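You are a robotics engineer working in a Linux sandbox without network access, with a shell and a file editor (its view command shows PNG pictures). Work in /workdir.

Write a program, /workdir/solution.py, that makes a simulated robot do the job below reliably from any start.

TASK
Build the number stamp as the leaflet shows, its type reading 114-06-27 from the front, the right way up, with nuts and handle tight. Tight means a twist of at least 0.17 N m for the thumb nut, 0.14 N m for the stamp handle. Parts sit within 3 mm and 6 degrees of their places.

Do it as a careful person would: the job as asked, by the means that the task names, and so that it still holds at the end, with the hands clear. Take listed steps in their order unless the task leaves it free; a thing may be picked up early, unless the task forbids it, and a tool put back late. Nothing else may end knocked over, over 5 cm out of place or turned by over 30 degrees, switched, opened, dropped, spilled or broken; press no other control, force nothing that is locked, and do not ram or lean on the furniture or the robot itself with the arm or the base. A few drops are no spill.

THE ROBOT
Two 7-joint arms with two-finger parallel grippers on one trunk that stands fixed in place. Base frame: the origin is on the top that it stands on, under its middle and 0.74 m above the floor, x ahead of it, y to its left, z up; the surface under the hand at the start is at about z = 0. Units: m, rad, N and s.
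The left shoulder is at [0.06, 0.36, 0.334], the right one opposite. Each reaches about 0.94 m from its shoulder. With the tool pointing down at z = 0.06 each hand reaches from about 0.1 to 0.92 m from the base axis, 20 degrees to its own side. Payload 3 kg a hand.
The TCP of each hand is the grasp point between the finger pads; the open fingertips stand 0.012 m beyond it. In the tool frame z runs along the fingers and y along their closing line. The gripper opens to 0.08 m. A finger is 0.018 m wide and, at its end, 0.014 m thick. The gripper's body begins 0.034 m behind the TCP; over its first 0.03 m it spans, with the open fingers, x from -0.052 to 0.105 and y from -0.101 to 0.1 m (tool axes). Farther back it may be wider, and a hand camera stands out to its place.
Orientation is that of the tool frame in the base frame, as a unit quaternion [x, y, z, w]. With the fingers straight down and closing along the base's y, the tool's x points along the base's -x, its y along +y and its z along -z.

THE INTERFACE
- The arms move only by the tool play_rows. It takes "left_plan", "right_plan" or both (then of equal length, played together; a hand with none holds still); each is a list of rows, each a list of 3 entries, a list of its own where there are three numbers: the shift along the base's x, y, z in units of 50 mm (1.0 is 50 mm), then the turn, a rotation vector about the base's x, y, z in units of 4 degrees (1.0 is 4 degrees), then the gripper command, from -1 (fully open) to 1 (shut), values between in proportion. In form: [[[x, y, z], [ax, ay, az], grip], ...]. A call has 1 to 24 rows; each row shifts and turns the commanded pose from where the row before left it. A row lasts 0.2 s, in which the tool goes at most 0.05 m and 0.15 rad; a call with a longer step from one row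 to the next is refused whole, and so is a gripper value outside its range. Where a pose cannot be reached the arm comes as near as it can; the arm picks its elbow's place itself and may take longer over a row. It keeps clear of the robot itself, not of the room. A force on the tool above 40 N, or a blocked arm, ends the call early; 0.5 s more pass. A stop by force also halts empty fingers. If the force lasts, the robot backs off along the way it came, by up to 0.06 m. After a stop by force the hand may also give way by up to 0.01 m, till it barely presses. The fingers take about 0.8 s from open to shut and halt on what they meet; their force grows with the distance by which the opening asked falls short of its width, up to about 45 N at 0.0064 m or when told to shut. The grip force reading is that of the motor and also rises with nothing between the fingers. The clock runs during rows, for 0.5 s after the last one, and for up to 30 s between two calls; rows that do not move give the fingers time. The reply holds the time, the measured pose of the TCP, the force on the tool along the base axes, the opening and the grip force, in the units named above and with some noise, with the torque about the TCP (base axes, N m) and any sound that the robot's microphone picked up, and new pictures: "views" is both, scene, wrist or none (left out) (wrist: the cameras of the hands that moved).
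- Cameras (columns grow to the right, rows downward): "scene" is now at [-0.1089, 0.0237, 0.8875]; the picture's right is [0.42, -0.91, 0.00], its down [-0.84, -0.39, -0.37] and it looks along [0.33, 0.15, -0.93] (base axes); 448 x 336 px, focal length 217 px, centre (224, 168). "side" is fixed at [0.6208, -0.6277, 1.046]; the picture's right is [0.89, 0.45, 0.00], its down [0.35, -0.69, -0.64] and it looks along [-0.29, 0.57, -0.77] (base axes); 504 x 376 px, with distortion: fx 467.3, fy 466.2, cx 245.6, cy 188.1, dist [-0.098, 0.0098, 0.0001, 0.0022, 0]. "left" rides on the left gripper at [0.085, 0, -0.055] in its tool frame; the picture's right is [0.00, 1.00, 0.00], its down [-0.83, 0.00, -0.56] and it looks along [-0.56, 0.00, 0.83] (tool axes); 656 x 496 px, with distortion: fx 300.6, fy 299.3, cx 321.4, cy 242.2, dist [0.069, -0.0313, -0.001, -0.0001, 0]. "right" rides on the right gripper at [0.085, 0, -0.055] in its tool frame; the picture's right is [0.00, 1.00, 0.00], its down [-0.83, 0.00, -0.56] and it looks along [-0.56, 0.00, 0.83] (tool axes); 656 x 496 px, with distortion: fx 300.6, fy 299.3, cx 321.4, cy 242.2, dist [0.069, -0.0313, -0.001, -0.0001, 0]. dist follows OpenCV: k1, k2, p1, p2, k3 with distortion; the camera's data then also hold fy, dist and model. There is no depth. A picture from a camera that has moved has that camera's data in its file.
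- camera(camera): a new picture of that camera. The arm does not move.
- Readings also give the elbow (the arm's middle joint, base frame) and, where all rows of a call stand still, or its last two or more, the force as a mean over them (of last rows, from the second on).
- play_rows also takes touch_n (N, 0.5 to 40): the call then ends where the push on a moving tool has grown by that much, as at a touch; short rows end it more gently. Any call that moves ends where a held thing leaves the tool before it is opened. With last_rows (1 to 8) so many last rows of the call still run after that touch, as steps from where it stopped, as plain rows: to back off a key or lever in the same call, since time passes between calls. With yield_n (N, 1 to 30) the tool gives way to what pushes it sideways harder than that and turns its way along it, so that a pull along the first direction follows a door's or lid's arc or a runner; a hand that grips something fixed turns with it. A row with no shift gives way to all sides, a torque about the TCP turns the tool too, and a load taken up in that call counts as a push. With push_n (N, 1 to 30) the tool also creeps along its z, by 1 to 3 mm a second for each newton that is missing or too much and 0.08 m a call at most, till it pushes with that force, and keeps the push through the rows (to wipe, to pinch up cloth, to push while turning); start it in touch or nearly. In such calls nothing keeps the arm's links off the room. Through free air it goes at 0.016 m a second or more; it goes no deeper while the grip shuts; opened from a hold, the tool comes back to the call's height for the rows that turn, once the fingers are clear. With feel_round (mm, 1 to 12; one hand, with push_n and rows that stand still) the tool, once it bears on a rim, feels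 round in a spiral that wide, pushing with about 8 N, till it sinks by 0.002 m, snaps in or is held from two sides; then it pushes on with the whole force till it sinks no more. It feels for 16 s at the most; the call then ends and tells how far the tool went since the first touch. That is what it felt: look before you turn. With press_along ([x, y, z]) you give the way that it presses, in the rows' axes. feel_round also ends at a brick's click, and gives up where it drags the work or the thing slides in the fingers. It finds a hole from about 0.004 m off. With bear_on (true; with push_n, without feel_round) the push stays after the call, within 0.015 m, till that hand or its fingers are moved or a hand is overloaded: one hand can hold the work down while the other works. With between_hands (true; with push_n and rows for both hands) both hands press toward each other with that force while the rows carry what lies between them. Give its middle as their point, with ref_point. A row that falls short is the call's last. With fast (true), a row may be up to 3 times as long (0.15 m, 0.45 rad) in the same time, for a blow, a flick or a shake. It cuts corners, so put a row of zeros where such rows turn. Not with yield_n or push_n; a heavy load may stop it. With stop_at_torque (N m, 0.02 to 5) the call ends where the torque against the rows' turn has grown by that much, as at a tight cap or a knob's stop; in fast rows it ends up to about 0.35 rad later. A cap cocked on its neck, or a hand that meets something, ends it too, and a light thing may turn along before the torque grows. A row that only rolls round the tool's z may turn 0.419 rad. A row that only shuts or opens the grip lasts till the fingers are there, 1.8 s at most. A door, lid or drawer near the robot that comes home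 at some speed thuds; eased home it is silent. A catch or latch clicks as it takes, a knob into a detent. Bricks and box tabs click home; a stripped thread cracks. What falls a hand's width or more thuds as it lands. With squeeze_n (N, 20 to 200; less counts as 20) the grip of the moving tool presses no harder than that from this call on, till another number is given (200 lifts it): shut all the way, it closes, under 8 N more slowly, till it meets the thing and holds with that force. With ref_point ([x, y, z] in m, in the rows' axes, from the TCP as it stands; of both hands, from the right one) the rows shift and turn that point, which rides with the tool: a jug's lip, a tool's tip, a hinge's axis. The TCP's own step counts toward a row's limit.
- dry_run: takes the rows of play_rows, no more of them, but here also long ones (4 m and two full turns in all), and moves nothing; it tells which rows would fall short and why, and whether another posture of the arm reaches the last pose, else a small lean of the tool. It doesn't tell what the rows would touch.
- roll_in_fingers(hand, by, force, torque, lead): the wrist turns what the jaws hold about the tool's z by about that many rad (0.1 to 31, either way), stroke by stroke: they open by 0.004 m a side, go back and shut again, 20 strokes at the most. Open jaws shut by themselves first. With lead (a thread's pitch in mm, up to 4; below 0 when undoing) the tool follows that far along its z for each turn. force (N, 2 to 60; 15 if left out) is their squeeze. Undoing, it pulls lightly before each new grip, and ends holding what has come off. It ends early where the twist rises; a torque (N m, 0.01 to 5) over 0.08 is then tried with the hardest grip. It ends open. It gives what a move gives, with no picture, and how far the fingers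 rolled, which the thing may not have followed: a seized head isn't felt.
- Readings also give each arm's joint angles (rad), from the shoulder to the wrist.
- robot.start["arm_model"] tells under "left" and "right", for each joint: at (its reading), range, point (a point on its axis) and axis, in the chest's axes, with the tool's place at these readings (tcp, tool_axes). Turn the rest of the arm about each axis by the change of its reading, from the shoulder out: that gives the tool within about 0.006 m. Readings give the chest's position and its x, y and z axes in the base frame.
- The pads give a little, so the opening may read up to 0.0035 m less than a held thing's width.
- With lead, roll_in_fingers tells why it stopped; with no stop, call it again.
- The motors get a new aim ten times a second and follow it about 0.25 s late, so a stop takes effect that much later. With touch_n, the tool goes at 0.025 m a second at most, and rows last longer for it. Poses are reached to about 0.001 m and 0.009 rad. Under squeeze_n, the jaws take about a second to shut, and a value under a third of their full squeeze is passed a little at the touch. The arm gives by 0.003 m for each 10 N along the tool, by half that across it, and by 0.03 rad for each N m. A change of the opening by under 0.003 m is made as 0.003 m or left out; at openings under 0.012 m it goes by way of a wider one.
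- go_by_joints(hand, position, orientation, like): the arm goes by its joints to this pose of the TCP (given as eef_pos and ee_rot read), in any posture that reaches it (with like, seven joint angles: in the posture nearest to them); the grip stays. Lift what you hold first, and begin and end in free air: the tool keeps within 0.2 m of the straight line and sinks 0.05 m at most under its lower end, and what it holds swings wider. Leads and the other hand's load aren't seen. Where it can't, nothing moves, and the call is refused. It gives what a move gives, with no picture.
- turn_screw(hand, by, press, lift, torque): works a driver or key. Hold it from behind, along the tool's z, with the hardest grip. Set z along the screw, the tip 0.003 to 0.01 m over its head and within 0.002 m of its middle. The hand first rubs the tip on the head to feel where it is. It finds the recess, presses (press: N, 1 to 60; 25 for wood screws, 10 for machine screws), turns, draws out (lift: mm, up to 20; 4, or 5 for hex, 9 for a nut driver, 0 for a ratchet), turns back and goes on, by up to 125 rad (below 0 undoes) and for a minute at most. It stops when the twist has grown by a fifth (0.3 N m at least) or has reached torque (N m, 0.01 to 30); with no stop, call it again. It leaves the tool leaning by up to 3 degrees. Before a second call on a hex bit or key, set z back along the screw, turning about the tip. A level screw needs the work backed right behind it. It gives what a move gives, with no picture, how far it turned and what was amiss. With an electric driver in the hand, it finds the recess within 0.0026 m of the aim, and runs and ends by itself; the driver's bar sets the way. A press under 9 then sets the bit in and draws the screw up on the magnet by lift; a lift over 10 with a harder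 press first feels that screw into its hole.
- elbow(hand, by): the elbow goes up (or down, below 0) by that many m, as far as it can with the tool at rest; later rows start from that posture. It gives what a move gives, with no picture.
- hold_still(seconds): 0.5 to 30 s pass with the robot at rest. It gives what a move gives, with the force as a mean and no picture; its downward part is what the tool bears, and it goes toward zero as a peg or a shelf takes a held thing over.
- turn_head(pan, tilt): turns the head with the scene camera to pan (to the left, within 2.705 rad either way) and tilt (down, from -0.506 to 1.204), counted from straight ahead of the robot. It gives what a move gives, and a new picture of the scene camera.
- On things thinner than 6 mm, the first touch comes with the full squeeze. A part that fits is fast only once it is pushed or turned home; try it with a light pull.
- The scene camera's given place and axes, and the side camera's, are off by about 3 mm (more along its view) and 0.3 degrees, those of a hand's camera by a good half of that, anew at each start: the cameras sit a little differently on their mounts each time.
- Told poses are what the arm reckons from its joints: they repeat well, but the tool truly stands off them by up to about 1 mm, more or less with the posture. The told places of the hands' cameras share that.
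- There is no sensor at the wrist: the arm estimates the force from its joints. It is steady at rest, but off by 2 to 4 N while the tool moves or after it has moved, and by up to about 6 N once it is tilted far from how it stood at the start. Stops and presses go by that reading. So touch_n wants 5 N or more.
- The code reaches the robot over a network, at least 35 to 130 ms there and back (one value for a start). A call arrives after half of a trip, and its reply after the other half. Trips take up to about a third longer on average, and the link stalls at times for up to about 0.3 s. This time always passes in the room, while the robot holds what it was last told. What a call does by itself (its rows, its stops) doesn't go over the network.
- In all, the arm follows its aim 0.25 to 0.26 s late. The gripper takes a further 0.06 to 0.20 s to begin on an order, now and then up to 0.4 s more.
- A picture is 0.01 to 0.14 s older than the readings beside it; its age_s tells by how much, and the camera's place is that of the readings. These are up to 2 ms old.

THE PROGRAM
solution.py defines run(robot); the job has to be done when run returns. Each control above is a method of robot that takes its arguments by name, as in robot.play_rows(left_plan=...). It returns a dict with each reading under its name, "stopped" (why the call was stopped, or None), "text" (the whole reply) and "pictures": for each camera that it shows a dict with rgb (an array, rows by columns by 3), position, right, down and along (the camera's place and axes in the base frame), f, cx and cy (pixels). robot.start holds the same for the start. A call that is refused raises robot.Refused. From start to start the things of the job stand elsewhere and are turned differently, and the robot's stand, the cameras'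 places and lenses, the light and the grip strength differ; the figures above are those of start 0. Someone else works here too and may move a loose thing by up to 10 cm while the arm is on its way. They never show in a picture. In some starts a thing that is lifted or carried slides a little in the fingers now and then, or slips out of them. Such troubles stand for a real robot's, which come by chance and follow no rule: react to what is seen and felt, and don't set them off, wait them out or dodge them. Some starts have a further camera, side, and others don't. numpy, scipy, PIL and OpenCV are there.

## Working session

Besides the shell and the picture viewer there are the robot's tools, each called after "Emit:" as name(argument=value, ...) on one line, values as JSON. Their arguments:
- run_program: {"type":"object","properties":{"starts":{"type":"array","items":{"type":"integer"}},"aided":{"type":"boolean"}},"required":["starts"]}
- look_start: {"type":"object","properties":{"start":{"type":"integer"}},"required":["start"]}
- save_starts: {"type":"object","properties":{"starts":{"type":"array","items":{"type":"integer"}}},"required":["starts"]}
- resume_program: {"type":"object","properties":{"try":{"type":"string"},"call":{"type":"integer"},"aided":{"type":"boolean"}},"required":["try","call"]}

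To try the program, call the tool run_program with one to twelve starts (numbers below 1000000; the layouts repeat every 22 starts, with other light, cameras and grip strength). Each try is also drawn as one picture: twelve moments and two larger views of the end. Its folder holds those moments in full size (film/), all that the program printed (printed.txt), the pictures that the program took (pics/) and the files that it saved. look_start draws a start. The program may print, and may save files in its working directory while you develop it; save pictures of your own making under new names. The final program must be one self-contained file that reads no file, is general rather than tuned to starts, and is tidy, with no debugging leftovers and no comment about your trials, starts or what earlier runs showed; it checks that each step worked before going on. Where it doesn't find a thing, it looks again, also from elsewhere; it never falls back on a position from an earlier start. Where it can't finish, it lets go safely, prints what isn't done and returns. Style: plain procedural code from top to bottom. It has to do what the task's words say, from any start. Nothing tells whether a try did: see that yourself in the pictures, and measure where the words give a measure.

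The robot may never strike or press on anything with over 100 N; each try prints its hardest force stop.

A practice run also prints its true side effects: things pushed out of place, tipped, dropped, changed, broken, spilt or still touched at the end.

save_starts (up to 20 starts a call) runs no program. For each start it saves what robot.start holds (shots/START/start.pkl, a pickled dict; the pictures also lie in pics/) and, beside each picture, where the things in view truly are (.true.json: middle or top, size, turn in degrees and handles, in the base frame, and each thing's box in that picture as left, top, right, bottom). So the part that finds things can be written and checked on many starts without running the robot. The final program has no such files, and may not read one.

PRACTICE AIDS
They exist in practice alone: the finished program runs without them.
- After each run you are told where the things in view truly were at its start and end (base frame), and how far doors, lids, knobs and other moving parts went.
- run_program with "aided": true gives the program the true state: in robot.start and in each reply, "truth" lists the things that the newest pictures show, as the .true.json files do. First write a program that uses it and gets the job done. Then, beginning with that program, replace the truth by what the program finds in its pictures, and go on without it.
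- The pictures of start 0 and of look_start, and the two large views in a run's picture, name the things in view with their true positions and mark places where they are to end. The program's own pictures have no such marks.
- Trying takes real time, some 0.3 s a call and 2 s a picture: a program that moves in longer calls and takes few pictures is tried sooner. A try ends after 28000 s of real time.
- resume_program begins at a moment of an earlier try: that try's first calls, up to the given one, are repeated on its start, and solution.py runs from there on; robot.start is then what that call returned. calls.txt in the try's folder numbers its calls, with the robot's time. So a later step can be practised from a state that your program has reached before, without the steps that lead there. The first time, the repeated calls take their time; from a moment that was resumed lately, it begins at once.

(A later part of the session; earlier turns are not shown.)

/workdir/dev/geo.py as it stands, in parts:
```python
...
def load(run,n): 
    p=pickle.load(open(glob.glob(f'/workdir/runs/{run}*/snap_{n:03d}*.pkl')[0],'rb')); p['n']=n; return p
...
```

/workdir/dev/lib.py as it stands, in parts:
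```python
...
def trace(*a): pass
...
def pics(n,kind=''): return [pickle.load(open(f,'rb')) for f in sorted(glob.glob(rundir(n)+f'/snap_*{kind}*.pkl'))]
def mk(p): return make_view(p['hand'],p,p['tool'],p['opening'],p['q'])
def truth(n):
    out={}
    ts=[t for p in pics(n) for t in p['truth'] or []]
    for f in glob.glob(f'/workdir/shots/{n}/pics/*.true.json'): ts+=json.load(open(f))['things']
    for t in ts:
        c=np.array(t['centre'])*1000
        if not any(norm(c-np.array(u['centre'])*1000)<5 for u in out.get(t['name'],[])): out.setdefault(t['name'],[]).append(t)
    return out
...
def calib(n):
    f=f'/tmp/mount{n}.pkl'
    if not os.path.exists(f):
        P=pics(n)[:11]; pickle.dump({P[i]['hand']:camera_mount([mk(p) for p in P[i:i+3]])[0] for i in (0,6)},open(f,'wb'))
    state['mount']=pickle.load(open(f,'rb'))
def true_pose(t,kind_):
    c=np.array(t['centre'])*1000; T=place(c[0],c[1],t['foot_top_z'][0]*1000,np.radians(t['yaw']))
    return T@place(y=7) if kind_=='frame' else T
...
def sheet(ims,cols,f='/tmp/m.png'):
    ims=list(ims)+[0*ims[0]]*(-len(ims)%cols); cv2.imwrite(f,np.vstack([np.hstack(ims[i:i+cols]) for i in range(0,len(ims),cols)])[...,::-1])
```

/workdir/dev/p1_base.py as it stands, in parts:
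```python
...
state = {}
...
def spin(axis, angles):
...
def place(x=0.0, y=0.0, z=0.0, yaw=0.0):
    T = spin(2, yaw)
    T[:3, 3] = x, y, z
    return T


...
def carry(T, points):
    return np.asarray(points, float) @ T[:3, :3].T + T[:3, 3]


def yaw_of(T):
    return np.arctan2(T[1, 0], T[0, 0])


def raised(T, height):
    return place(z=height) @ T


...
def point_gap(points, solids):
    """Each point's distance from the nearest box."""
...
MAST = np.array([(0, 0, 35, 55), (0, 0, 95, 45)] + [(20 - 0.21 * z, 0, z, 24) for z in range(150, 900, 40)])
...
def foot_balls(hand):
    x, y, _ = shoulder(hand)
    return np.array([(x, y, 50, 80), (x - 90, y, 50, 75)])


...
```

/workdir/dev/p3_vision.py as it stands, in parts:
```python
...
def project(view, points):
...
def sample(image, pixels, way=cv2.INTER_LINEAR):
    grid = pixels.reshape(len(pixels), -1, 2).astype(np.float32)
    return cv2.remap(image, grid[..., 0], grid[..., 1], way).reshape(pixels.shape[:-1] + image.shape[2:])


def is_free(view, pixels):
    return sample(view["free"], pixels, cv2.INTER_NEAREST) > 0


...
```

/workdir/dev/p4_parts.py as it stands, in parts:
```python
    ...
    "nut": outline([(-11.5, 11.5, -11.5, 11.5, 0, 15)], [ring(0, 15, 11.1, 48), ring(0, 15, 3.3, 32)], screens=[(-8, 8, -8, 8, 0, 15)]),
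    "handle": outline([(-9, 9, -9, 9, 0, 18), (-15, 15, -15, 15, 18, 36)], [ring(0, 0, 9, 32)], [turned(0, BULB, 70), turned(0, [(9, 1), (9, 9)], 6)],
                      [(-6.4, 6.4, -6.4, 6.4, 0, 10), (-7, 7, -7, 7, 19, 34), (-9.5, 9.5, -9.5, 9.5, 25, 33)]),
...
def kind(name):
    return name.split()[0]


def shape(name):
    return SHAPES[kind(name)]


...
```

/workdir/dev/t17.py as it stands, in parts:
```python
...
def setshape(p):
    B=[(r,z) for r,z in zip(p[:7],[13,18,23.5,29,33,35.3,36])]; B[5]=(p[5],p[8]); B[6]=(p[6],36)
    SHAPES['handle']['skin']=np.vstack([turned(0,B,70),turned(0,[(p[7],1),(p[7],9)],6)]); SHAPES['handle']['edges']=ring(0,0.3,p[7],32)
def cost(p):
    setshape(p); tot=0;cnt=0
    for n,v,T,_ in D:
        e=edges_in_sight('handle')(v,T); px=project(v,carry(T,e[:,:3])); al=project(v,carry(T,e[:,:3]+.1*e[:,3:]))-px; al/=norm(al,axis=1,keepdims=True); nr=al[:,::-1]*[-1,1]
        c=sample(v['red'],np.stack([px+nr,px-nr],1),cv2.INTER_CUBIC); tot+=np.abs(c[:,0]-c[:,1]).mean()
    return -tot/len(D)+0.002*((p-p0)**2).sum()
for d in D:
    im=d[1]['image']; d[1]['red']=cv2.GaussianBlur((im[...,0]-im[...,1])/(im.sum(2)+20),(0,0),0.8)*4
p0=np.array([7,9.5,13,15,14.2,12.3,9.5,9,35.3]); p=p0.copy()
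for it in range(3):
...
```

View /tmp/m.png

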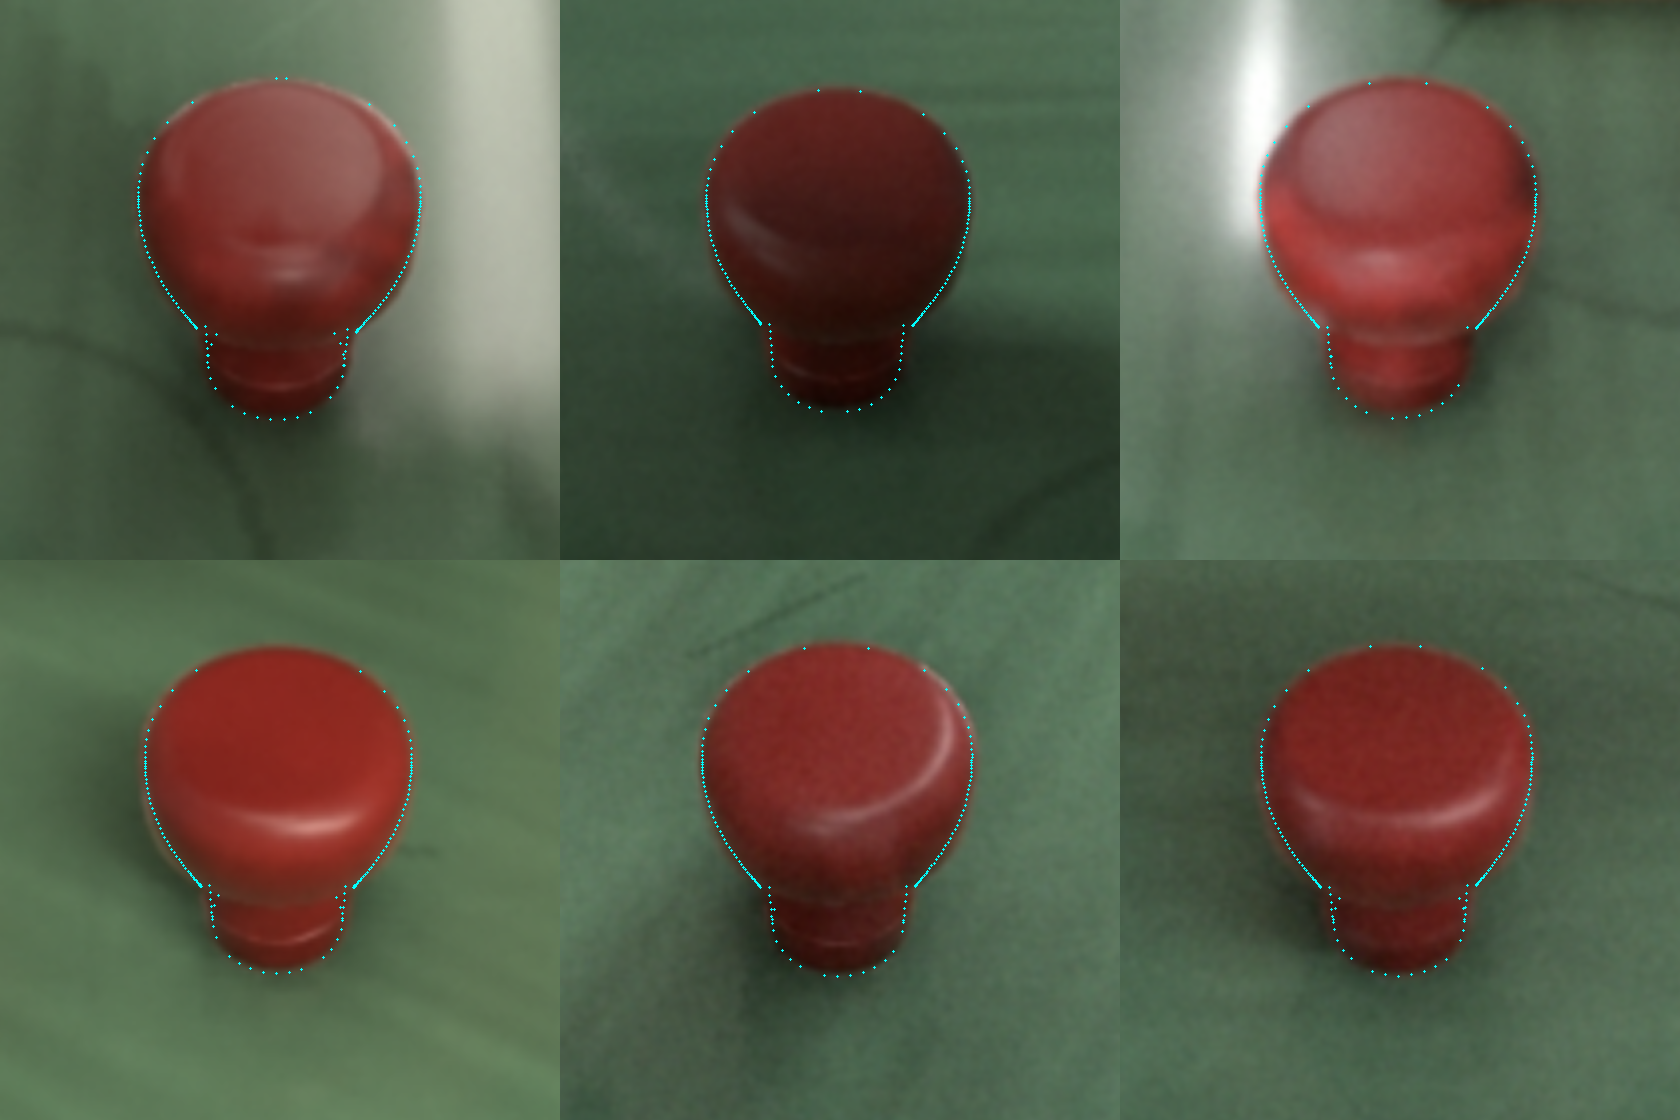

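```bash
cd /workdir/dev; python - <<'E'
s=open('t17.py').read()
s=s.replace("tot+=np.abs(c[:,0]-c[:,1]).mean()","tot+=norm(c[:,0]-c[:,1],axis=1).mean()")
s=s.replace("d[1]['red']=cv2.GaussianBlur((im[...,0]-im[...,1])/(im.sum(2)+20),(0,0),0.8)*4","d[1]['red']=np.sqrt(im+10)/3")
s=s.replace("B=[(r,z) for r,z in zip(p[:7],[13,18,23.5,29,33,35.3,36])];","B=[(r,z) for r,z in zip(p[:7],[16,20,24.5,29,33,35.3,36])];")
s=s.replace("p0=np.array([7,9.5,13,15,14.2,12.3,9.5,9,35.3])","p0=np.array([9.3,12,14,15,14.5,13,10.5,9,35.3])").replace('0.002*','0.004*')
open('t17.py','w').write(s)
E
python t17.py
```

```text
[-0.25 -0.01  0.78] [0.67 0.77 0.04]
[ 8.8  12.38 14.29 14.5  14.42 13.   10.87  8.92 35.37]
[-0.15 -0.01  0.9 ] [0.61 0.67 0.06]
[ 8.33 11.77 14.4  14.5  14.46 12.38 10.63  8.99 35.76]
[-0.17  0.01  0.9 ] [0.61 0.67 0.08]
[ 8.47 11.77 14.4  14.5  14.42 12.34 10.66  8.99 35.74]
[[-1.66 -0.09 -0.67  0.86  0.51 -0.52 -0.46 -0.58  0.16 -0.32  0.23 -0.1   0.59 -0.34]
 [ 1.96  0.37 -0.87 -0.58 -0.05  0.11  0.6   0.09 -0.01 -0.54 -0.51 -0.5   0.1  -0.06]
 [ 0.82  0.99  0.92  0.91  0.95  0.71  0.96  0.95  0.93  0.96  0.76  0.9   0.95  0.92]]
```

View /tmp/m.png

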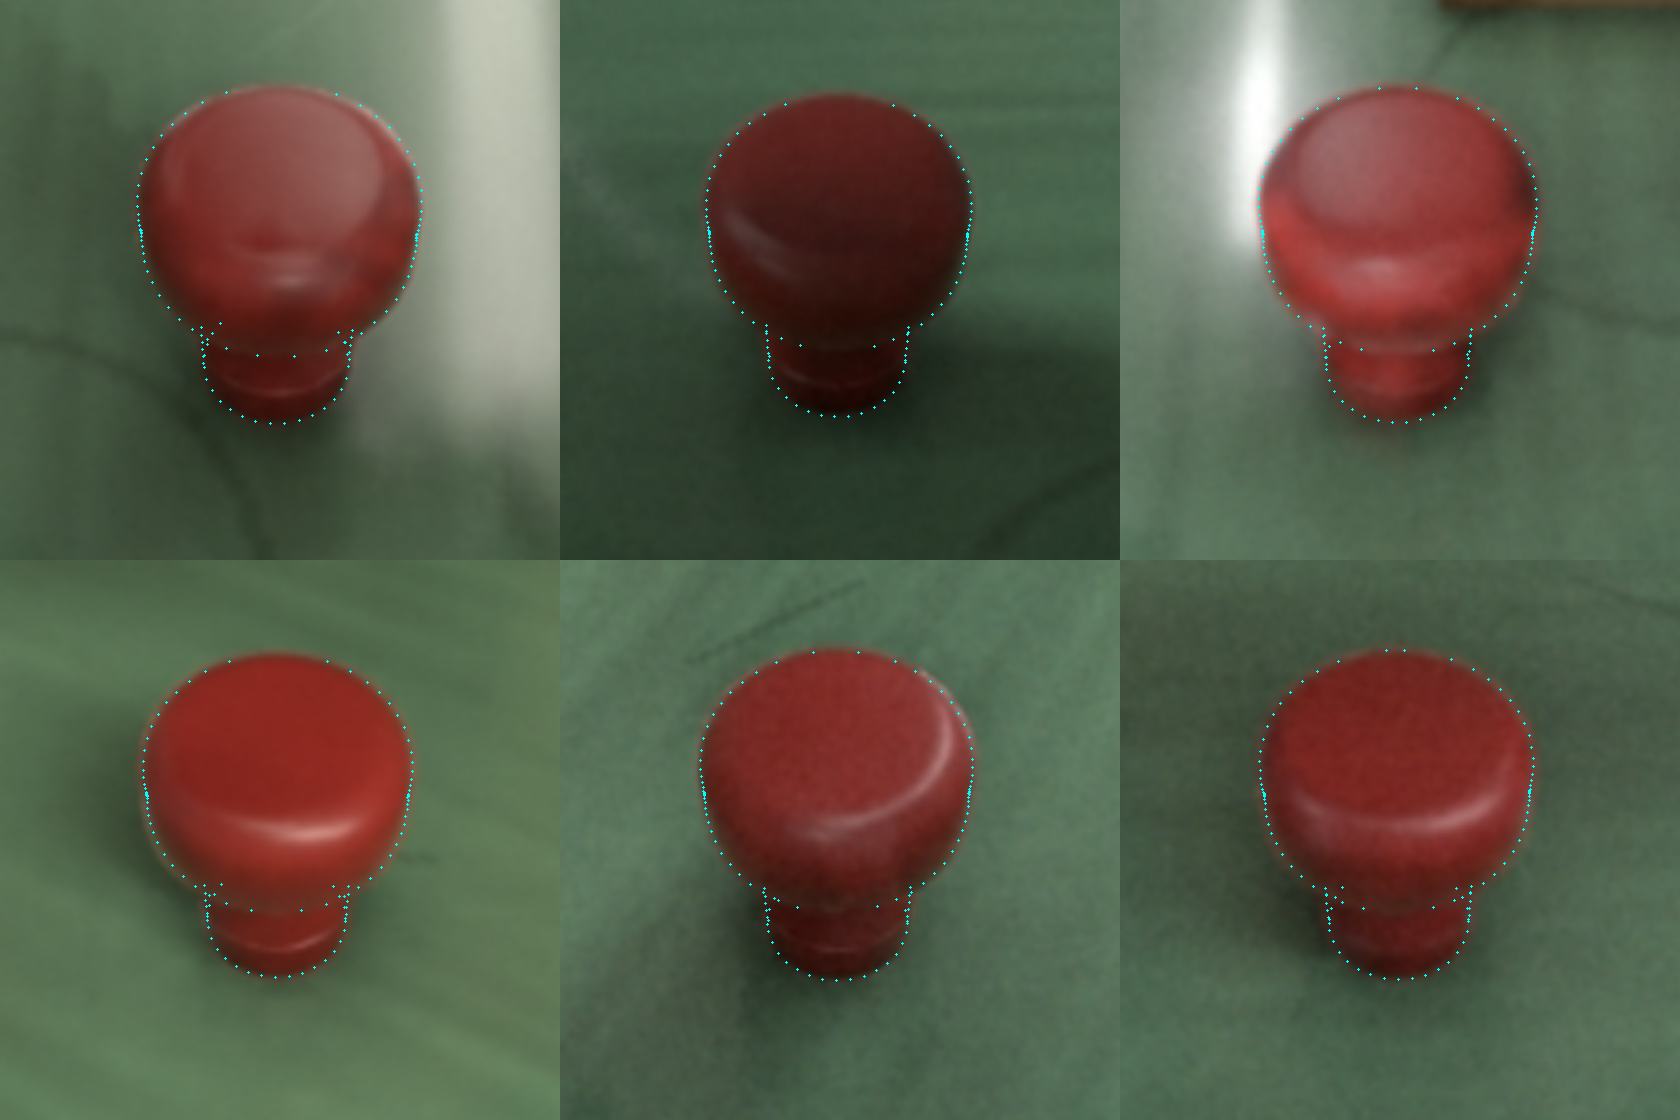

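```bash
cd /workdir/dev; sed -i 's/^BULB = .*/BULB = [(8.6, 16), (11.9, 20), (14.3, 24.5), (14.75, 29), (14.4, 33), (12.5, 35.5), (10.6, 36)]/; s/turned(0, BULB, 70)/turned(0, BULB, 60)/' p4_parts.py
cat > p5_find.py <<'E'


# ---------------------------------------------------------------- finding things

BENCH = (-110.0, 720.0, -820.0, 820.0)
LOOKS = {  # height of the face that shows; its colour and spread; its patch; the plain patch round it; the play
    "leaflet": (8, (0.45, 0.25, 0.14), (0.3, 0.08, 0.08), (-205, 205, -94, -70), (-225, 225, -120, -70), (12, 12, 0, 0, 0, 0.05)),
    "jig": (14, (-0.4, 0.25, 0.26), (0.4, 0.1, 0.1), (-128, 128, -33, 33), (-140, 140, -45, 45), (7, 7, 0, 0, 0, 0.05)),
    "rack": (16, (0.0, 0.48, -0.07), (0.5, 0.13, 0.15), (-88, 88, -78, 78), (-102, 102, -92, 92), (8, 8, 0, 0, 0, 0.07)),
    "frame": (12, (0.05, 0.44, -0.6), (0.9, 0.25, 0.3), (-113, 113, -15, 15), (-124, 124, -26, 26), (8, 7, 0, 0, 0, 0.05)),
    "rest": (8, (0.15, 0.47, -0.09), (0.4, 0.15, 0.18), (-66, 66, -6, 6), (-80, 80, -18, 18), (8, 6, 0, 0, 0, 0.07)),
    "handle": (30, (-0.2, 1.05, 0.16), (0.7, 0.35, 0.2), (-10, 10, -10, 10), (-22, 22, -22, 22), (8, 8, 0, 0, 0, 0)),
    "cover": (8, (0.14, 0.07, 0.14), (0.25, 0.07, 0.05), (-112, 112, -13, 13), (-124, 124, -27, 27), (12, 7, 0, 0, 0, 0.06)),
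    "nut": (15, (0.4, 0.24, 0.2), (0.45, 0.08, 0.08), (-9, 9, -9, 9), (-17, 17, -17, 17), (5, 5, 0, 0, 0, 0)),
    "type": (41, (0.55, 0.28, 0.14), (0.35, 0.1, 0.09), (-5, 5, -8, 8), (-11, 11, -14, 14), (3, 3, 0, 0, 0, 0.2)),
}


def tints(view):
    """Each pixel's brightness, redness and blueness, counted from the green of the bench."""
    if "tints" not in view:
        image = view["image"]
        red, green, blue = np.moveaxis(image, 2, 0)
        bench = image[(green > 1.12 * red) & (green > 1.1 * blue) & (view["free"] > 0)]
        bench = np.median(bench, axis=0) if len(bench) > 2000 else np.array([92, 120, 94])
        red, green, blue = np.moveaxis(np.log((image + 8) / (bench + 8)), 2, 0)
        view["tints"] = np.stack([(red + green + blue) / 3, red - green, blue - green], 2).astype(np.float32)
    return view["tints"]


def likeness(views, points, name):
    """How much each point has a part's colour, as a mean over the views that see it."""
    colour, spread = LOOKS[kind(name)][1:3]
    total, count = np.zeros(points.shape[:-1]), np.zeros(points.shape[:-1])
    for view in views:
        pixels = project(view, points)
        seen = is_free(view, pixels)
        total += seen * np.exp(-0.5 * (((sample(tints(view), pixels) - colour) / spread) ** 2).sum(-1))
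        count += seen
    return total / np.maximum(count, 1)


def patches(name, views, region, count, height=None):
    """The level poses within a region at which a part's colour fills its outline best, with their scores."""
    z, _, _, inner, outer, _ = LOOKS[kind(name)]
    cell = 3.0 if inner[1] > 50 else 1.5
    x, y = np.meshgrid(np.arange(*region[:2], cell), np.arange(*region[2:], cell), indexing="ij")
    alike = likeness(views, np.stack([x, y, 0 * x + (height or z)], 2), name).astype(np.float32)
    half = int(np.hypot(outer[0], outer[2]) / cell) + 1
    u, v = np.mgrid[-half:half + 1, -half:half + 1] * cell
    yaws = {"nut": [0], "handle": [0], "type": np.radians(np.arange(-180, 0, 15))}.get(kind(name), np.radians(np.arange(-180, 0, 4)))
    scores = []
    for yaw in yaws:
        a, b = u * np.cos(yaw) + v * np.sin(yaw), v * np.cos(yaw) - u * np.sin(yaw)
        within, about = ((a >= x0) & (a <= x1) & (b >= y0) & (b <= y1) for x0, x1, y0, y1 in (inner, outer))
        kernel = within / within.sum() - (about & ~within) / (about & ~within).sum()
        scores.append(cv2.filter2D(alike, -1, kernel, borderType=cv2.BORDER_CONSTANT))
    best, turn = np.max(scores, axis=0), np.argmax(scores, axis=0)
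    found = []
    for _ in range(count):
        i = np.unravel_index(best.argmax(), best.shape)
        found.append((float(best[i]), place(x[i], y[i], 0, yaws[turn[i]])))
        best[np.hypot(x - x[i], y - y[i]) < max(15, inner[1] / 4)] = -1
    return found
E
cat > t18.py <<'E'
from lib import *
for n in range(22):
    calib(n); V=[mk(p) for p in pics(n,'survey')]; t=truth(n); s=''; t0=time.time()
    for name in LOOKS:
        if name=='type': continue
        c=patches(name,V,BENCH,6)
        us=[u for k,v in t.items() if k.split()[-1]==name for u in v]
        s+=' | '+name[:3]
        if not us: s+=' %.2f/%.2f(%d,%d,%d)'%(c[0][0],c[-1][0],*c[0][1][:2,3],np.degrees(yaw_of(c[0][1])))
        for u in us:
            T=true_pose(u,name); d=[norm((T-C)[:2,3]) for _,C in c]; k=int(np.argmin(d))
            wrong=max([sc for sc,C in c if all(norm((true_pose(w,name)-C)[:2,3])>(70 if name not in('nut','handle') else 12) for w in us)]+[0])
            s+=' #%d %2.0fmm %.2f/%.2f'%(k,d[k],c[k][0],wrong)
    print(n,s,'%.0fs'%(time.time()-t0))
E
python t18.py
```

```text
0  | lea #0  4mm 0.75/0.55 | jig 0.50/0.29(247,200,-88) | rac 0.59/0.36(259,485,-56) | fra #0  2mm 0.37/0.25 | res #4 514mm 0.45/0.53 | han #0  2mm 0.67/0.49 | cov #0  4mm 0.34/0.24 | nut #1  2mm 0.58/0.54 #0  1mm 0.67/0.54 3s
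1  | lea #0  5mm 0.75/0.55 | jig 0.50/0.29(244,200,-88) | rac #0  3mm 0.60/0.00 | fra #0  1mm 0.29/0.19 | res #0  1mm 0.57/0.51 | han #0  2mm 0.59/0.24 | cov #0  2mm 0.34/0.20 | nut #1  2mm 0.59/0.55 #0  0mm 0.59/0.55 3s
2  | lea #0  3mm 0.72/0.52 | jig 0.40/0.25(247,101,-92) | rac #0  1mm 0.60/0.00 | fra #0  1mm 0.34/0.22 | res #3 474mm 0.42/0.48 | han #0  3mm 0.52/0.43 | cov #0  1mm 0.32/0.19 | nut #0  1mm 0.66/0.55 #1  1mm 0.60/0.55 3s
3  | lea #0  6mm 0.67/0.50 | jig 0.52/0.31(244,-1,-92) | rac #0  2mm 0.62/0.00 | fra #0  2mm 0.34/0.21 | res #0  1mm 0.61/0.48 | han #0  3mm 0.71/0.34 | cov #0  4mm 0.47/0.30 | nut #0  2mm 0.66/0.56 #4  2mm 0.48/0.56 3s
4  | lea #0  5mm 0.70/0.56 | jig 0.53/0.32(244,-100,-92) | rac #0  1mm 0.60/0.00 | fra #0  3mm 0.36/0.22 | res #0  1mm 0.61/0.43 | han #0  1mm 0.68/0.39 | cov #0  1mm 0.63/0.37 | nut #1  2mm 0.62/0.55 #0  3mm 0.62/0.55 3s
5  | lea #0  5mm 0.72/0.56 | jig 0.45/0.26(244,-199,-92) | rac #0  1mm 0.57/0.00 | fra #0 13mm 0.25/0.17 | res #0 539mm 0.45/0.45 | han #0  3mm 0.68/0.25 | cov #0  6mm 0.25/0.17 | nut #1 116mm 0.59/0.60 #1  1mm 0.59/0.60 3s
6  | lea #0  5mm 0.75/0.55 | jig 0.52/0.30(244,200,-88) | rac #0  2mm 0.60/0.00 | fra #0  1mm 0.36/0.20 | res #0  2mm 0.57/0.55 | han #0  2mm 0.70/0.45 | cov #0  4mm 0.40/0.23 | nut #3  1mm 0.53/0.56 #0  1mm 0.59/0.56 3s
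7  | lea #0  6mm 0.77/0.56 | jig 0.48/0.28(247,-103,-92) | rac #0  1mm 0.60/0.00 | fra #0  3mm 0.26/0.15 | res #0  1mm 0.62/0.44 | han #0  1mm 0.67/0.27 | cov #0  1mm 0.50/0.32 | nut #0  1mm 0.57/0.54 #0 72mm 0.57/0.54 3s
8  | lea #0  7mm 0.72/0.55 | jig 0.46/0.26(244,-1,-88) | rac #0  3mm 0.58/0.00 | fra #0  3mm 0.36/0.21 | res #2 524mm 0.43/0.46 | han #0  3mm 0.65/0.44 | cov #0  5mm 0.20/0.17 | nut #2  3mm 0.54/0.55 #0  3mm 0.59/0.55 3s
9  | lea #0  5mm 0.71/0.54 | jig 0.49/0.29(244,101,-88) | rac #0  1mm 0.61/0.00 | fra #0  2mm 0.38/0.26 | res #0  1mm 0.59/0.49 | han #0  1mm 0.70/0.44 | cov #0  1mm 0.43/0.28 | nut #0  1mm 0.67/0.55 #1  1mm 0.58/0.55 3s
10  | lea #0  3mm 0.68/0.50 | jig 0.43/0.25(244,2,-92) | rac #0  2mm 0.59/0.00 | fra #0  1mm 0.32/0.23 | res #0  2mm 0.55/0.50 | han #0  2mm 0.69/0.50 | cov #0  1mm 0.45/0.26 | nut #0  1mm 0.62/0.54 #1  2mm 0.56/0.54 3s
11  | lea #0  5mm 0.71/0.54 | jig 0.44/0.25(244,-1,-92) | rac #0  1mm 0.60/0.00 | fra #0  2mm 0.37/0.23 | res #2 498mm 0.44/0.50 | han #0  2mm 0.68/0.27 | cov #0  2mm 0.26/0.19 | nut #0  1mm 0.61/0.53 #1  1mm 0.61/0.53 3s
12  | lea #0  3mm 0.71/0.53 | jig 0.47/0.28(247,101,-88) | rac #0  3mm 0.61/0.00 | fra #0  1mm 0.38/0.22 | res #0  1mm 0.57/0.45 | han #0  2mm 0.57/0.27 | cov #0  1mm 0.32/0.21 | nut #0 110mm 0.59/0.57 #0  0mm 0.59/0.57 3s
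13  | lea #0  4mm 0.77/0.54 | jig 0.44/0.26(247,-100,-92) | rac #0  1mm 0.57/0.39 | fra #0  1mm 0.36/0.22 | res #0  1mm 0.62/0.46 | han #0  2mm 0.66/0.48 | cov #0  0mm 0.31/0.20 | nut #5  1mm 0.50/0.55 #0  1mm 0.56/0.55 3s
14  | lea #0  3mm 0.73/0.53 | jig 0.45/0.27(244,101,-92) | rac #0  1mm 0.63/0.00 | fra #0  3mm 0.34/0.19 | res #4 460mm 0.45/0.55 | han #0  2mm 0.68/0.29 | cov #0  1mm 0.26/0.16 | nut #1  0mm 0.59/0.54 #0  2mm 0.65/0.54 3s
15  | lea #0  2mm 0.73/0.51 | jig 0.52/0.31(247,-49,-92) | rac #0  1mm 0.56/0.40 | fra #0  1mm 0.24/0.14 | res #0  1mm 0.57/0.50 | han #0  2mm 0.69/0.58 | cov #0  2mm 0.36/0.22 | nut #0  0mm 0.66/0.53 #1  2mm 0.64/0.53 3s
16  | lea #0  5mm 0.76/0.56 | jig 0.46/0.33(196,50,-92) | rac #0  1mm 0.57/0.00 | fra #0  2mm 0.34/0.20 | res #0  1mm 0.59/0.45 | han #0  2mm 0.67/0.34 | cov #0  1mm 0.31/0.17 | nut #0  2mm 0.62/0.54 #0 123mm 0.62/0.54 3s
17  | lea #0  5mm 0.73/0.53 | jig 0.44/0.25(247,-1,-88) | rac 0.60/0.40(253,314,-96) | fra #0  2mm 0.34/0.21 | res #0  2mm 0.56/0.42 | han #0  2mm 0.68/0.45 | cov #0  2mm 0.45/0.30 | nut #0  1mm 0.61/0.53 #1  0mm 0.57/0.53 3s
18  | lea #0  7mm 0.72/0.54 | jig 0.38/0.24(247,101,-88) | rac #0  3mm 0.62/0.00 | fra #0  1mm 0.37/0.21 | res #0  1mm 0.59/0.48 | han #0  3mm 0.58/0.26 | cov #0  2mm 0.33/0.18 | nut #0 93mm 0.65/0.57 #0  0mm 0.65/0.57 3s
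19  | lea #0  4mm 0.74/0.53 | jig 0.36/0.23(247,-1,-92) | rac #0  1mm 0.51/0.35 | fra #0  2mm 0.35/0.22 | res #4 535mm 0.40/0.44 | han #0  2mm 0.68/0.29 | cov #0 12mm 0.32/0.23 | nut #0  1mm 0.63/0.53 #0 106mm 0.63/0.53 3s
20  | lea #0  2mm 0.74/0.52 | jig 0.42/0.25(247,101,-88) | rac #0  2mm 0.62/0.00 | fra #0  2mm 0.36/0.22 | res #0  1mm 0.58/0.53 | han #0  2mm 0.63/0.24 | cov #0  0mm 0.33/0.19 | nut #1 435mm 0.56/0.57 #1 500mm 0.56/0.57 3s
21  | lea #0  8mm 0.74/0.54 | jig 0.51/0.40(685,416,-88) | rac #0  2mm 0.54/0.00 | fra #0  2mm 0.36/0.20 | res #3 581mm 0.39/0.41 | han #0  2mm 0.60/0.22 | cov #0  6mm 0.35/0.20 | nut #0  3mm 0.63/0.57 #3  2mm 0.54/0.57 3s
```

```bash
cd /workdir/dev; cat >> p5_find.py <<'E'


def bench_region(views):
    """The limits in x and y of the green top that the robot stands on."""
    xs, ys = np.arange(*BENCH[:2], 10), np.arange(*BENCH[2:], 10)
    x, y = np.meshgrid(xs, ys, indexing="ij")
    green = np.zeros(x.shape, bool)
    for view in views:
        pixels = project(view, np.stack([x, y, 0 * x], 2))
        green |= is_free(view, pixels) & (np.abs(sample(tints(view), pixels)[..., 1:]).max(2) < 0.1)
    rows, columns = xs[green.mean(1) > 0.2], ys[green.mean(0) > 0.3]
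    return (rows[0], rows[-1], columns[0], columns[-1]) if len(rows) and len(columns) else BENCH


def region_about(T, reach):
    x0, x1, y0, y1 = state["bench"]
    return max(T[0, 3] - reach, x0), min(T[0, 3] + reach, x1), max(T[1, 3] - reach, y0), min(T[1, 3] + reach, y1)


def is_taken(name, T):
    """Whether a spot belongs to the robot or to another thing that could be mistaken for this part."""
    spot = np.append(T[:2, 3], 2.0)
    if any(norm(ball[:2] - spot[:2]) < ball[3] + 10 for ball in [MAST[0], *foot_balls("left"), *foot_balls("right")]):
        return True
    for other, P in state["places"].items():
        x, y, _ = carry(inv(P), spot)
        if other == "leaflet" and abs(x) < 230 and y > -96:
            return True
        may_lie_on = kind(name) in ("cover", "type") or (name, other) in (("frame", "jig"), ("rest", "cover"), ("jig", "frame"))
        if other != name and (kind(other) == kind(name) or not may_lie_on):
            if point_gap(np.array([x, y, 2.0]), shape(other)["solids"]) < 3:
                return True
    return False


def settle(name, views, T):
    """Fits a part from a rough level pose, trying the ways in which it may lie."""
    wide = np.array(LOOKS[kind(name)][5])
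    if name == "cover":
        T, _ = fit(name, views, raised(T, 4), wide, (3, 3, 6, 0, 0.05, 0.02))
        tries = [(place(*T[:2, 3], z, yaw_of(T)) @ spin(0, roll)) for z, roll in
                 ((0, 0), (12, 0), (7, 0.3), (7, -0.3), (10, 0.6), (10, -0.6))]
        fits = [fit(name, views, P, (6, 4, 0, 0, 0.06, 0.015), (3, 3, 3, 0.1, 0.03, 0.02)) for P in tries]
        return max(fits, key=lambda found: found[1] - 0.08 * abs(found[0][2, 1]))
    if name == "frame":
        tab = likeness(views, carry(T, [[(x, s * y, 5) for x in (-5, 0, 5) for y in (20, 23, 26)] for s in (1, -1)]), "handle")
        T = T @ spin(2, np.pi * (tab[0].sum() > tab[1].sum()))
    return fit(name, views, T, wide, wide / 2)


def find(name, views, region):
    """The best fitting pose of a part within a region, or None."""
    small = kind(name) in ("nut", "handle")
    spots = [(score, T) for score, T in patches(name, views, region, 40 if small else 12) if score > 0.1 and not is_taken(name, T)]
    fits = [(*settle(name, views, T), score) for score, T in spots[:6 if small else 2]]
    T, met, score = max(fits, key=lambda found: found[1] + found[2], default=(None, 0, 0))
    trace("find", name, [(f[0][:3, 3].round(), round(f[1], 2), round(f[2], 2)) for f in fits])
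    state.setdefault("log", {})[name] = (met, score, sorted(f[1] + f[2] for f in fits)[-2:][0] if fits else 0)
    return T if met > 0.3 else None
E
cat > t19.py <<'E'
from lib import *
out={}
for n in map(int,sys.argv[1:]) if sys.argv[1:] else range(22):
    calib(n); state['places']={}; V=[mk(p) for p in pics(n,'survey')]; t=truth(n); s=''; t0=time.time()
    state['bench']=bench_region(V)
    for name in ['leaflet','jig','rack','frame','rest','cover','handle','nut 1','nut 2']:
        T=find(name,V,state['bench']); k=kind(name)
        us=[u for kk,v in t.items() if kk.split()[-1]==k for u in v]
        s+='|'+name[:2]+' %.2f %.2f/%.2f'%(state['log'][name][0],sum(state['log'][name][:2]),state['log'][name][2])
        if T is None: s+=' NONE'; continue
        state['places'][name]=T
        if us:
            U=min([true_pose(u,k) for u in us],key=lambda U:norm((U-T)[:2,3])); s+=' %.1f'%norm((U-T)[:2,3])
            if k=='frame' and U[:3,0]@T[:3,0]<0: s+=' FLIP'
        if k=='cover': s+=' z%.0f r%.0f p%.0f'%(T[2,3],np.degrees(np.arcsin(T[2,1])),np.degrees(np.arcsin(T[2,0])))
    print(n,s,'%.0fs'%(time.time()-t0))
    pickle.dump((state['places'],state['bench']),open(f'/tmp/places{n}.pkl','wb'))
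E
python t19.py
```

```text
0 |le 0.67 1.42/1.19 1.5|ji 0.87 1.38/1.04|ra 0.93 1.52/1.01|fr 0.89 1.26/0.96 0.4|re 0.00 0.00/0.00 NONE|co 0.76 1.10/0.77 1.0 z12 r2 p5|ha 0.81 1.48/0.65 0.6|nu 0.79 1.47/1.43 1.0|nu 0.85 1.43/0.72 1.0 7s
1 |le 0.72 1.47/1.16 1.2|ji 0.78 1.28/0.97|ra 0.82 1.43/0.91 1.6|fr 0.65 0.95/0.75 2.5|re 0.51 1.07/0.81 0.3|co 0.66 1.00/0.82 2.3 z-1 r-1 p-0|ha 0.68 1.27/0.69 3.8|nu 0.76 1.34/1.22 3.3|nu 0.64 1.22/0.62 1.2 7s
2 |le 0.69 1.41/1.12 1.3|ji 0.86 1.26/0.95|ra 0.89 1.50/0.95 0.5|fr 0.90 1.24/0.91 0.3|re 0.00 0.00/0.00 NONE|co 0.74 1.07/0.75 0.7 z12 r-1 p0|ha 0.84 1.36/0.56 0.3|nu 0.87 1.53/1.41 0.3|nu 0.81 1.41/0.98 0.6 7s
3 |le 0.88 1.55/1.24 2.4|ji 0.66 1.19/0.88|ra 0.85 1.46/0.96 1.9|fr 0.54 0.88/0.73 1.2|re 0.80 1.41/1.10 1.2|co 0.65 1.13/0.90 5.0 z12 r-25 p-1|ha 0.84 1.56/0.59 1.6|nu 0.81 1.47/1.33 2.1|nu 0.85 1.33/1.33 1.2 7s
4 |le 0.85 1.55/1.30 1.2|ji 0.85 1.37/1.06|ra 0.92 1.52/0.93 0.2|fr 0.79 1.14/0.92 1.8|re 0.80 1.40/0.96 1.3|co 0.87 1.50/1.15 1.0 z1 r4 p0|ha 0.87 1.54/0.68 1.5|nu 0.83 1.46/1.41 2.3|nu 0.79 1.41/1.41 1.4 7s
5 |le 0.76 1.48/1.15 0.5|ji 0.89 1.34/1.04|ra 0.96 1.53/0.91 1.0|fr 0.97 1.22/0.95 0.9|re 0.00 0.00/0.00 NONE|co 0.88 1.14/0.49 1.3 z11 r-2 p0|ha 0.91 1.60/0.66 0.7|nu 0.88 1.46/0.92 1.2|nu 0.48 0.92/0.90 181.4 6s
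6 |le 0.78 1.53/1.29 0.6|ji 0.86 1.38/1.05|ra 0.98 1.58/1.07 1.0|fr 0.92 1.29/1.03 0.2|re 0.83 1.42/1.10 0.7|co 0.84 1.24/0.89 1.3 z1 r2 p-0|ha 0.90 1.61/0.80 0.1|nu 0.84 1.43/1.40 0.5|nu 0.87 1.40/0.74 0.5 7s
7 |le 0.72 1.48/1.16 1.7|ji 0.71 1.19/0.95|ra 0.77 1.36/0.90 1.0|fr 0.89 1.15/0.89 0.6|re 0.69 1.28/0.93 0.5|co 0.79 1.29/0.95 1.7 z1 r2 p0|ha 0.71 1.37/0.89 1.5|nu 0.74 1.30/1.20 1.1|nu 0.73 1.20/1.20 0.7 7s
8 |le 0.57 1.29/1.07 2.5|ji 0.61 1.06/0.80|ra 0.76 1.33/0.83 3.3|fr 0.60 0.97/0.77 1.5|re 0.00 0.00/0.00 NONE|co 0.73 0.94/0.48 0.9 z12 r4 p0|ha 0.65 1.30/0.67 4.0|nu 0.61 1.19/1.17 2.0|nu 0.63 1.17/1.17 2.4 7s
9 |le 0.96 1.67/1.30 0.5|ji 0.90 1.39/1.05|ra 0.90 1.52/0.90 0.9|fr 0.94 1.34/1.03 0.3|re 0.84 1.40/1.13 0.7|co 0.79 1.21/0.90 0.7 z1 r-1 p0|ha 0.91 1.61/0.63 1.0|nu 0.84 1.51/1.35 0.9|nu 0.75 1.35/1.35 0.5 7s
10 |le 0.76 1.44/1.13 0.8|ji 0.68 1.11/0.89|ra 0.85 1.44/0.87 1.3|fr 0.71 1.03/0.92 0.8|re 0.88 1.42/0.95 0.8|co 0.74 1.20/0.83 0.2 z1 r-1 p0|ha 0.83 1.52/0.63 0.9|nu 0.74 1.36/1.33 0.6|nu 0.77 1.33/1.33 1.7 7s
11 |le 0.77 1.48/1.21 0.7|ji 0.87 1.30/0.97|ra 0.89 1.49/0.92 1.2|fr 0.90 1.28/1.00 1.3|re 0.00 0.00/0.00 NONE|co 0.85 1.11/0.83 0.8 z13 r4 p0|ha 0.88 1.57/0.67 1.1|nu 0.84 1.45/1.38 1.6|nu 0.78 1.38/1.38 0.8 7s
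12 |le 0.61 1.32/1.09 1.8|ji 0.67 1.15/0.92|ra 0.83 1.44/0.85 1.2|fr 0.65 1.03/0.81 0.9|re 0.90 1.47/1.14 0.5|co 0.68 1.00/0.75 0.5 z0 r-1 p-0|ha 0.68 1.26/0.90 0.6|nu 0.71 1.30/1.15 0.4|nu 0.72 1.15/0.90 0.9 7s
13 |le 0.75 1.50/1.25 0.8|ji 0.73 1.18/0.96|ra 0.79 1.36/0.96 0.9|fr 0.91 1.27/0.97 1.4|re 0.77 1.37/0.91 1.0|co 0.68 1.00/0.71 1.0 z2 r2 p0|ha 0.81 1.47/0.78 0.5|nu 0.69 1.25/1.20 1.3|nu 0.70 1.20/0.79 0.6 7s
14 |le 0.72 1.44/1.13 1.4|ji 0.92 1.37/1.07|ra 0.92 1.55/0.89 0.4|fr 0.91 1.24/0.97 0.8|re 0.00 0.00/0.00 NONE|co 0.84 1.09/0.80 0.6 z12 r1 p0|ha 0.86 1.55/0.68 0.6|nu 0.90 1.49/1.41 0.4|nu 0.76 1.41/0.71 1.1 7s
15 |le 0.82 1.55/1.29 1.9|ji 0.82 1.34/1.04|ra 0.89 1.46/0.84 0.7|fr 0.92 1.15/0.89 0.8|re 0.80 1.40/1.10 0.3|co 0.83 1.19/0.83 3.0 z4 r18 p0|ha 0.81 1.50/0.57 0.5|nu 0.76 1.42/1.31 0.4|nu 0.67 1.31/1.31 0.8 7s
16 |le 0.64 1.41/1.22 0.8|ji 0.77 1.24/0.94|ra 0.90 1.46/0.85 1.0|fr 0.86 1.20/1.01 1.5|re 0.88 1.47/1.13 1.1|co 0.62 0.92/0.64 0.8 z0 r0 p0|ha 0.87 1.54/1.00 1.5|nu 0.72 1.34/1.29 1.0|nu 0.80 1.29/1.29 0.6 7s
17 |le 0.78 1.52/1.22 2.2|ji 0.85 1.30/0.98|ra 0.72 1.32/0.99|fr 0.78 1.12/0.89 0.7|re 0.80 1.34/0.95 0.7|co 0.79 1.24/0.91 1.9 z7 r13 p-2|ha 0.64 1.32/0.64 2.4|nu 0.66 1.27/1.21 0.6|nu 0.64 1.21/1.21 1.2 8s
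18 |le 0.82 1.54/1.25 1.8|ji 0.78 1.17/0.95|ra 0.97 1.59/0.98 0.4|fr 0.94 1.30/1.03 0.8|re 0.90 1.47/1.18 0.7|co 0.80 1.13/0.79 0.8 z0 r-0 p-0|ha 0.87 1.45/0.74 1.0|nu 0.84 1.48/1.18 0.7|nu 0.74 1.18/0.83 0.9 8s
19 |le 0.74 1.48/1.13 1.9|ji 0.71 1.07/0.81|ra 0.85 1.36/0.72 1.0|fr 0.77 1.11/0.83 0.5|re 0.00 0.00/0.00 NONE|co 0.71 1.03/0.74 1.2 z9 r8 p1|ha 0.85 1.53/0.54 1.6|nu 0.63 1.26/1.11 1.1|nu 0.66 1.11/1.11 1.0 7s
20 |le 0.77 1.52/1.14 2.2|ji 0.89 1.31/1.02|ra 0.92 1.54/0.87 1.3|fr 0.89 1.25/0.97 0.5|re 0.92 1.48/1.14 1.1|co 0.80 1.13/0.75 1.3 z1 r0 p0|ha 0.87 1.50/0.63 0.7|nu 0.88 1.33/1.32 1.2|nu 0.85 1.32/1.13 1.0 7s
21 |le 0.60 1.34/1.08 1.8|ji 0.78 1.19/0.88|ra 0.80 1.34/0.86 1.9|fr 0.86 1.22/0.98 1.2|re 0.00 0.00/0.00 NONE|co 0.74 1.09/0.81 1.7 z11 r5 p1|ha 0.71 1.31/0.56 0.7|nu 0.78 1.41/1.26 1.8|nu 0.72 1.26/1.26 1.9 7s
```

```bash
cd /workdir/dev; python - <<'E'
s=open('p5_find.py').read()
s=s.replace('''    found = []
    for _ in range(count):
        i = np.unravel_index(best.argmax(), best.shape)
        found.append((float(best[i]), place(x[i], y[i], 0, yaws[turn[i]])))
        best[np.hypot(x - x[i], y - y[i]) < max(15, inner[1] / 4)] = -1
    return found''','''    found = []
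    while len(found) < count and best.max() > 0.1:
        i = np.unravel_index(best.argmax(), best.shape)
        T = place(x[i], y[i], 0, yaws[turn[i]])
        if not is_taken(name, T):
            found.append((float(best[i]), T))
        best[np.hypot(x - x[i], y - y[i]) < max(15, inner[1] / 4)] = -1
    return found''')
s=s.replace('''    small = kind(name) in ("nut", "handle")
    spots = [(score, T) for score, T in patches(name, views, region, 40 if small else 12) if score > 0.1 and not is_taken(name, T)]
    fits = [(*settle(name, views, T), score) for score, T in spots[:6 if small else 2]]
''','''    spots = patches(name, views, region, {"nut": 12, "handle": 4}.get(kind(name), 3))
    fits = [(*settle(name, views, T), score) for score, T in spots]
''')
open('p5_find.py','w').write(s)
E
python t19.py 0 2 5 8 11 14 19 21
cat > t20.py <<'E'
from lib import *
acc={}; rel=[]
gx,gy=np.meshgrid(np.arange(-7,7.01,.25),np.arange(10,-10.01,-.25))
for n in range(1,22):
    calib(n); state['places'],state['bench']=pickle.load(open(f'/tmp/places{n}.pkl','rb')); R=state['places']['rack']
    if R[1,0]>0: R=R@spin(2,np.pi)
    for p in pics(n,'type'):
        v=mk(p)
        for j,y in enumerate((-56,0,56)):
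            for i,x in enumerate((-69,-23,23,69)):
                T0=R@place(x,y,5); d=norm(v['eye'][:3,3]-T0[:3,3]-[0,0,36])
                if d>230: continue
                T,met=fit('type',[v],T0,(4,4,0,0,0,.05),(2,2,0,0,0,.05))
                px=project(v,carry(T,np.stack([gx,gy,36+0*gx],2)))
                if met>.6 and is_free(v,px).all():
                    im=sample(v['image'],px,cv2.INTER_CUBIC); acc.setdefault((j,i),[]).append(im/np.percentile(im,85,axis=(0,1))); rel.append([j,i,*(inv(R)@T)[:2,3],np.degrees(yaw_of(inv(R)@T))])
rel=np.array(rel)
for k in sorted(acc): m=(rel[:,0]==k[0])&(rel[:,1]==k[1]); print(k,len(acc[k]),rel[m,2:].mean(0),rel[m,2:].std(0))
M={k:np.median(v,0) for k,v in acc.items()}; pickle.dump(M,open('/tmp/labels.pkl','wb'))
sheet([cv2.resize(np.clip(M[k]*220,0,255).astype(np.uint8),None,fx=3,fy=3) for k in sorted(M)],6)
E
python t20.py
```

```text
0 |le 0.67 1.42/1.19 1.5|ji 0.87 1.38/1.04|ra 0.93 1.52/1.01|fr 0.89 1.26/0.97 0.4|re 0.20 0.44/0.41 NONE|co 0.76 1.10/0.82 1.0 z12 r2 p5|ha 0.81 1.48/0.65 0.6|nu 0.79 1.47/1.43 1.0|nu 0.85 1.43/0.72 1.0 9s
2 |le 0.69 1.41/1.12 1.3|ji 0.86 1.26/0.95|ra 0.89 1.50/0.95 0.5|fr 0.90 1.24/1.00 0.3|re 0.91 1.12/0.41 0.3|co 0.74 1.06/0.76 0.7 z12 r-1 p0|ha 0.84 1.36/0.56 0.3|nu 0.87 1.53/1.41 0.3|nu 0.81 1.41/0.98 0.6 9s
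5 |le 0.76 1.48/1.15 0.5|ji 0.89 1.34/1.04|ra 0.96 1.53/0.91 1.0|fr 0.97 1.22/0.95 0.9|re 0.20 0.38/0.37 NONE|co 0.88 1.14/0.76 1.3 z11 r-2 p0|ha 0.91 1.60/0.66 0.7|nu 0.88 1.46/1.25 1.2|nu 0.88 1.25/0.92 1.0 8s
8 |le 0.57 1.29/1.13 2.5|ji 0.61 1.06/0.82|ra 0.76 1.33/0.90 3.3|fr 0.60 0.97/0.77 1.5|re 0.35 0.54/0.53 429.2|co 0.73 0.94/0.48 0.9 z12 r4 p0|ha 0.65 1.30/0.67 4.0|nu 0.61 1.19/1.17 2.0|nu 0.63 1.17/0.67 2.4 9s
11 |le 0.77 1.48/1.24 0.7|ji 0.87 1.30/0.99|ra 0.89 1.49/0.92 1.2|fr 0.90 1.28/1.00 1.3|re 0.18 0.37/0.33 NONE|co 0.85 1.11/0.83 0.8 z13 r4 p0|ha 0.88 1.57/0.67 1.1|nu 0.84 1.45/1.38 1.6|nu 0.78 1.38/0.71 0.8 10s
14 |le 0.72 1.44/1.17 1.4|ji 0.92 1.37/1.07|ra 0.92 1.55/0.99 0.4|fr 0.91 1.24/0.97 0.8|re 0.21 0.37/0.37 NONE|co 0.84 1.09/0.80 0.6 z12 r1 p0|ha 0.86 1.55/0.68 0.6|nu 0.90 1.49/1.41 0.4|nu 0.76 1.41/0.76 1.1 10s
19 |le 0.74 1.48/1.13 1.9|ji 0.71 1.07/0.81|ra 0.85 1.36/0.82 1.0|fr 0.77 1.11/0.83 0.5|re 0.25 0.43/0.41 NONE|co 0.71 1.03/0.79 1.2 z9 r8 p1|ha 0.85 1.53/0.54 1.6|nu 0.63 1.26/1.11 1.1|nu 0.66 1.11/0.52 1.0 10s
21 |le 0.60 1.34/1.08 1.8|ji 0.78 1.19/0.88|ra 0.80 1.34/0.86 1.9|fr 0.86 1.22/0.98 1.2|re 0.82 1.13/0.71 1.3|co 0.74 1.09/0.86 1.6 z11 r1 p1|ha 0.71 1.31/0.54 0.7|nu 0.78 1.41/1.26 1.8|nu 0.72 1.26/0.64 1.9 9s
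(0, 0) 5 [-68.83 -55.76  -0.06] [0.3  0.6  0.81]
(0, 1) 13 [-23.05 -55.44  -0.05] [1.02 1.11 0.7 ]
(0, 2) 9 [ 22.62 -55.44   0.14] [1.02 1.16 1.26]
(0, 3) 3 [ 69.24 -56.22  -1.89] [0.49 0.38 0.46]
(1, 0) 13 [-68.61   0.46  -0.11] [1.56 1.07 0.34]
(1, 1) 13 [-23.03   0.42   0.08] [1.01 1.06 0.32]
(1, 2) 13 [22.67  0.53  0.1 ] [0.94 1.24 1.03]
(1, 3) 3 [68.26  0.24  0.8 ] [0.7  0.68 1.06]
(2, 0) 6 [-68.5   56.34  -0.24] [0.82 0.39 0.7 ]
(2, 1) 13 [-23.01  56.58  -0.1 ] [1.03 0.98 1.67]
(2, 2) 8 [22.79 56.92  1.  ] [1.11 1.1  1.04]
(2, 3) 4 [68.84 55.99  0.66] [0.31 0.49 0.28]
```

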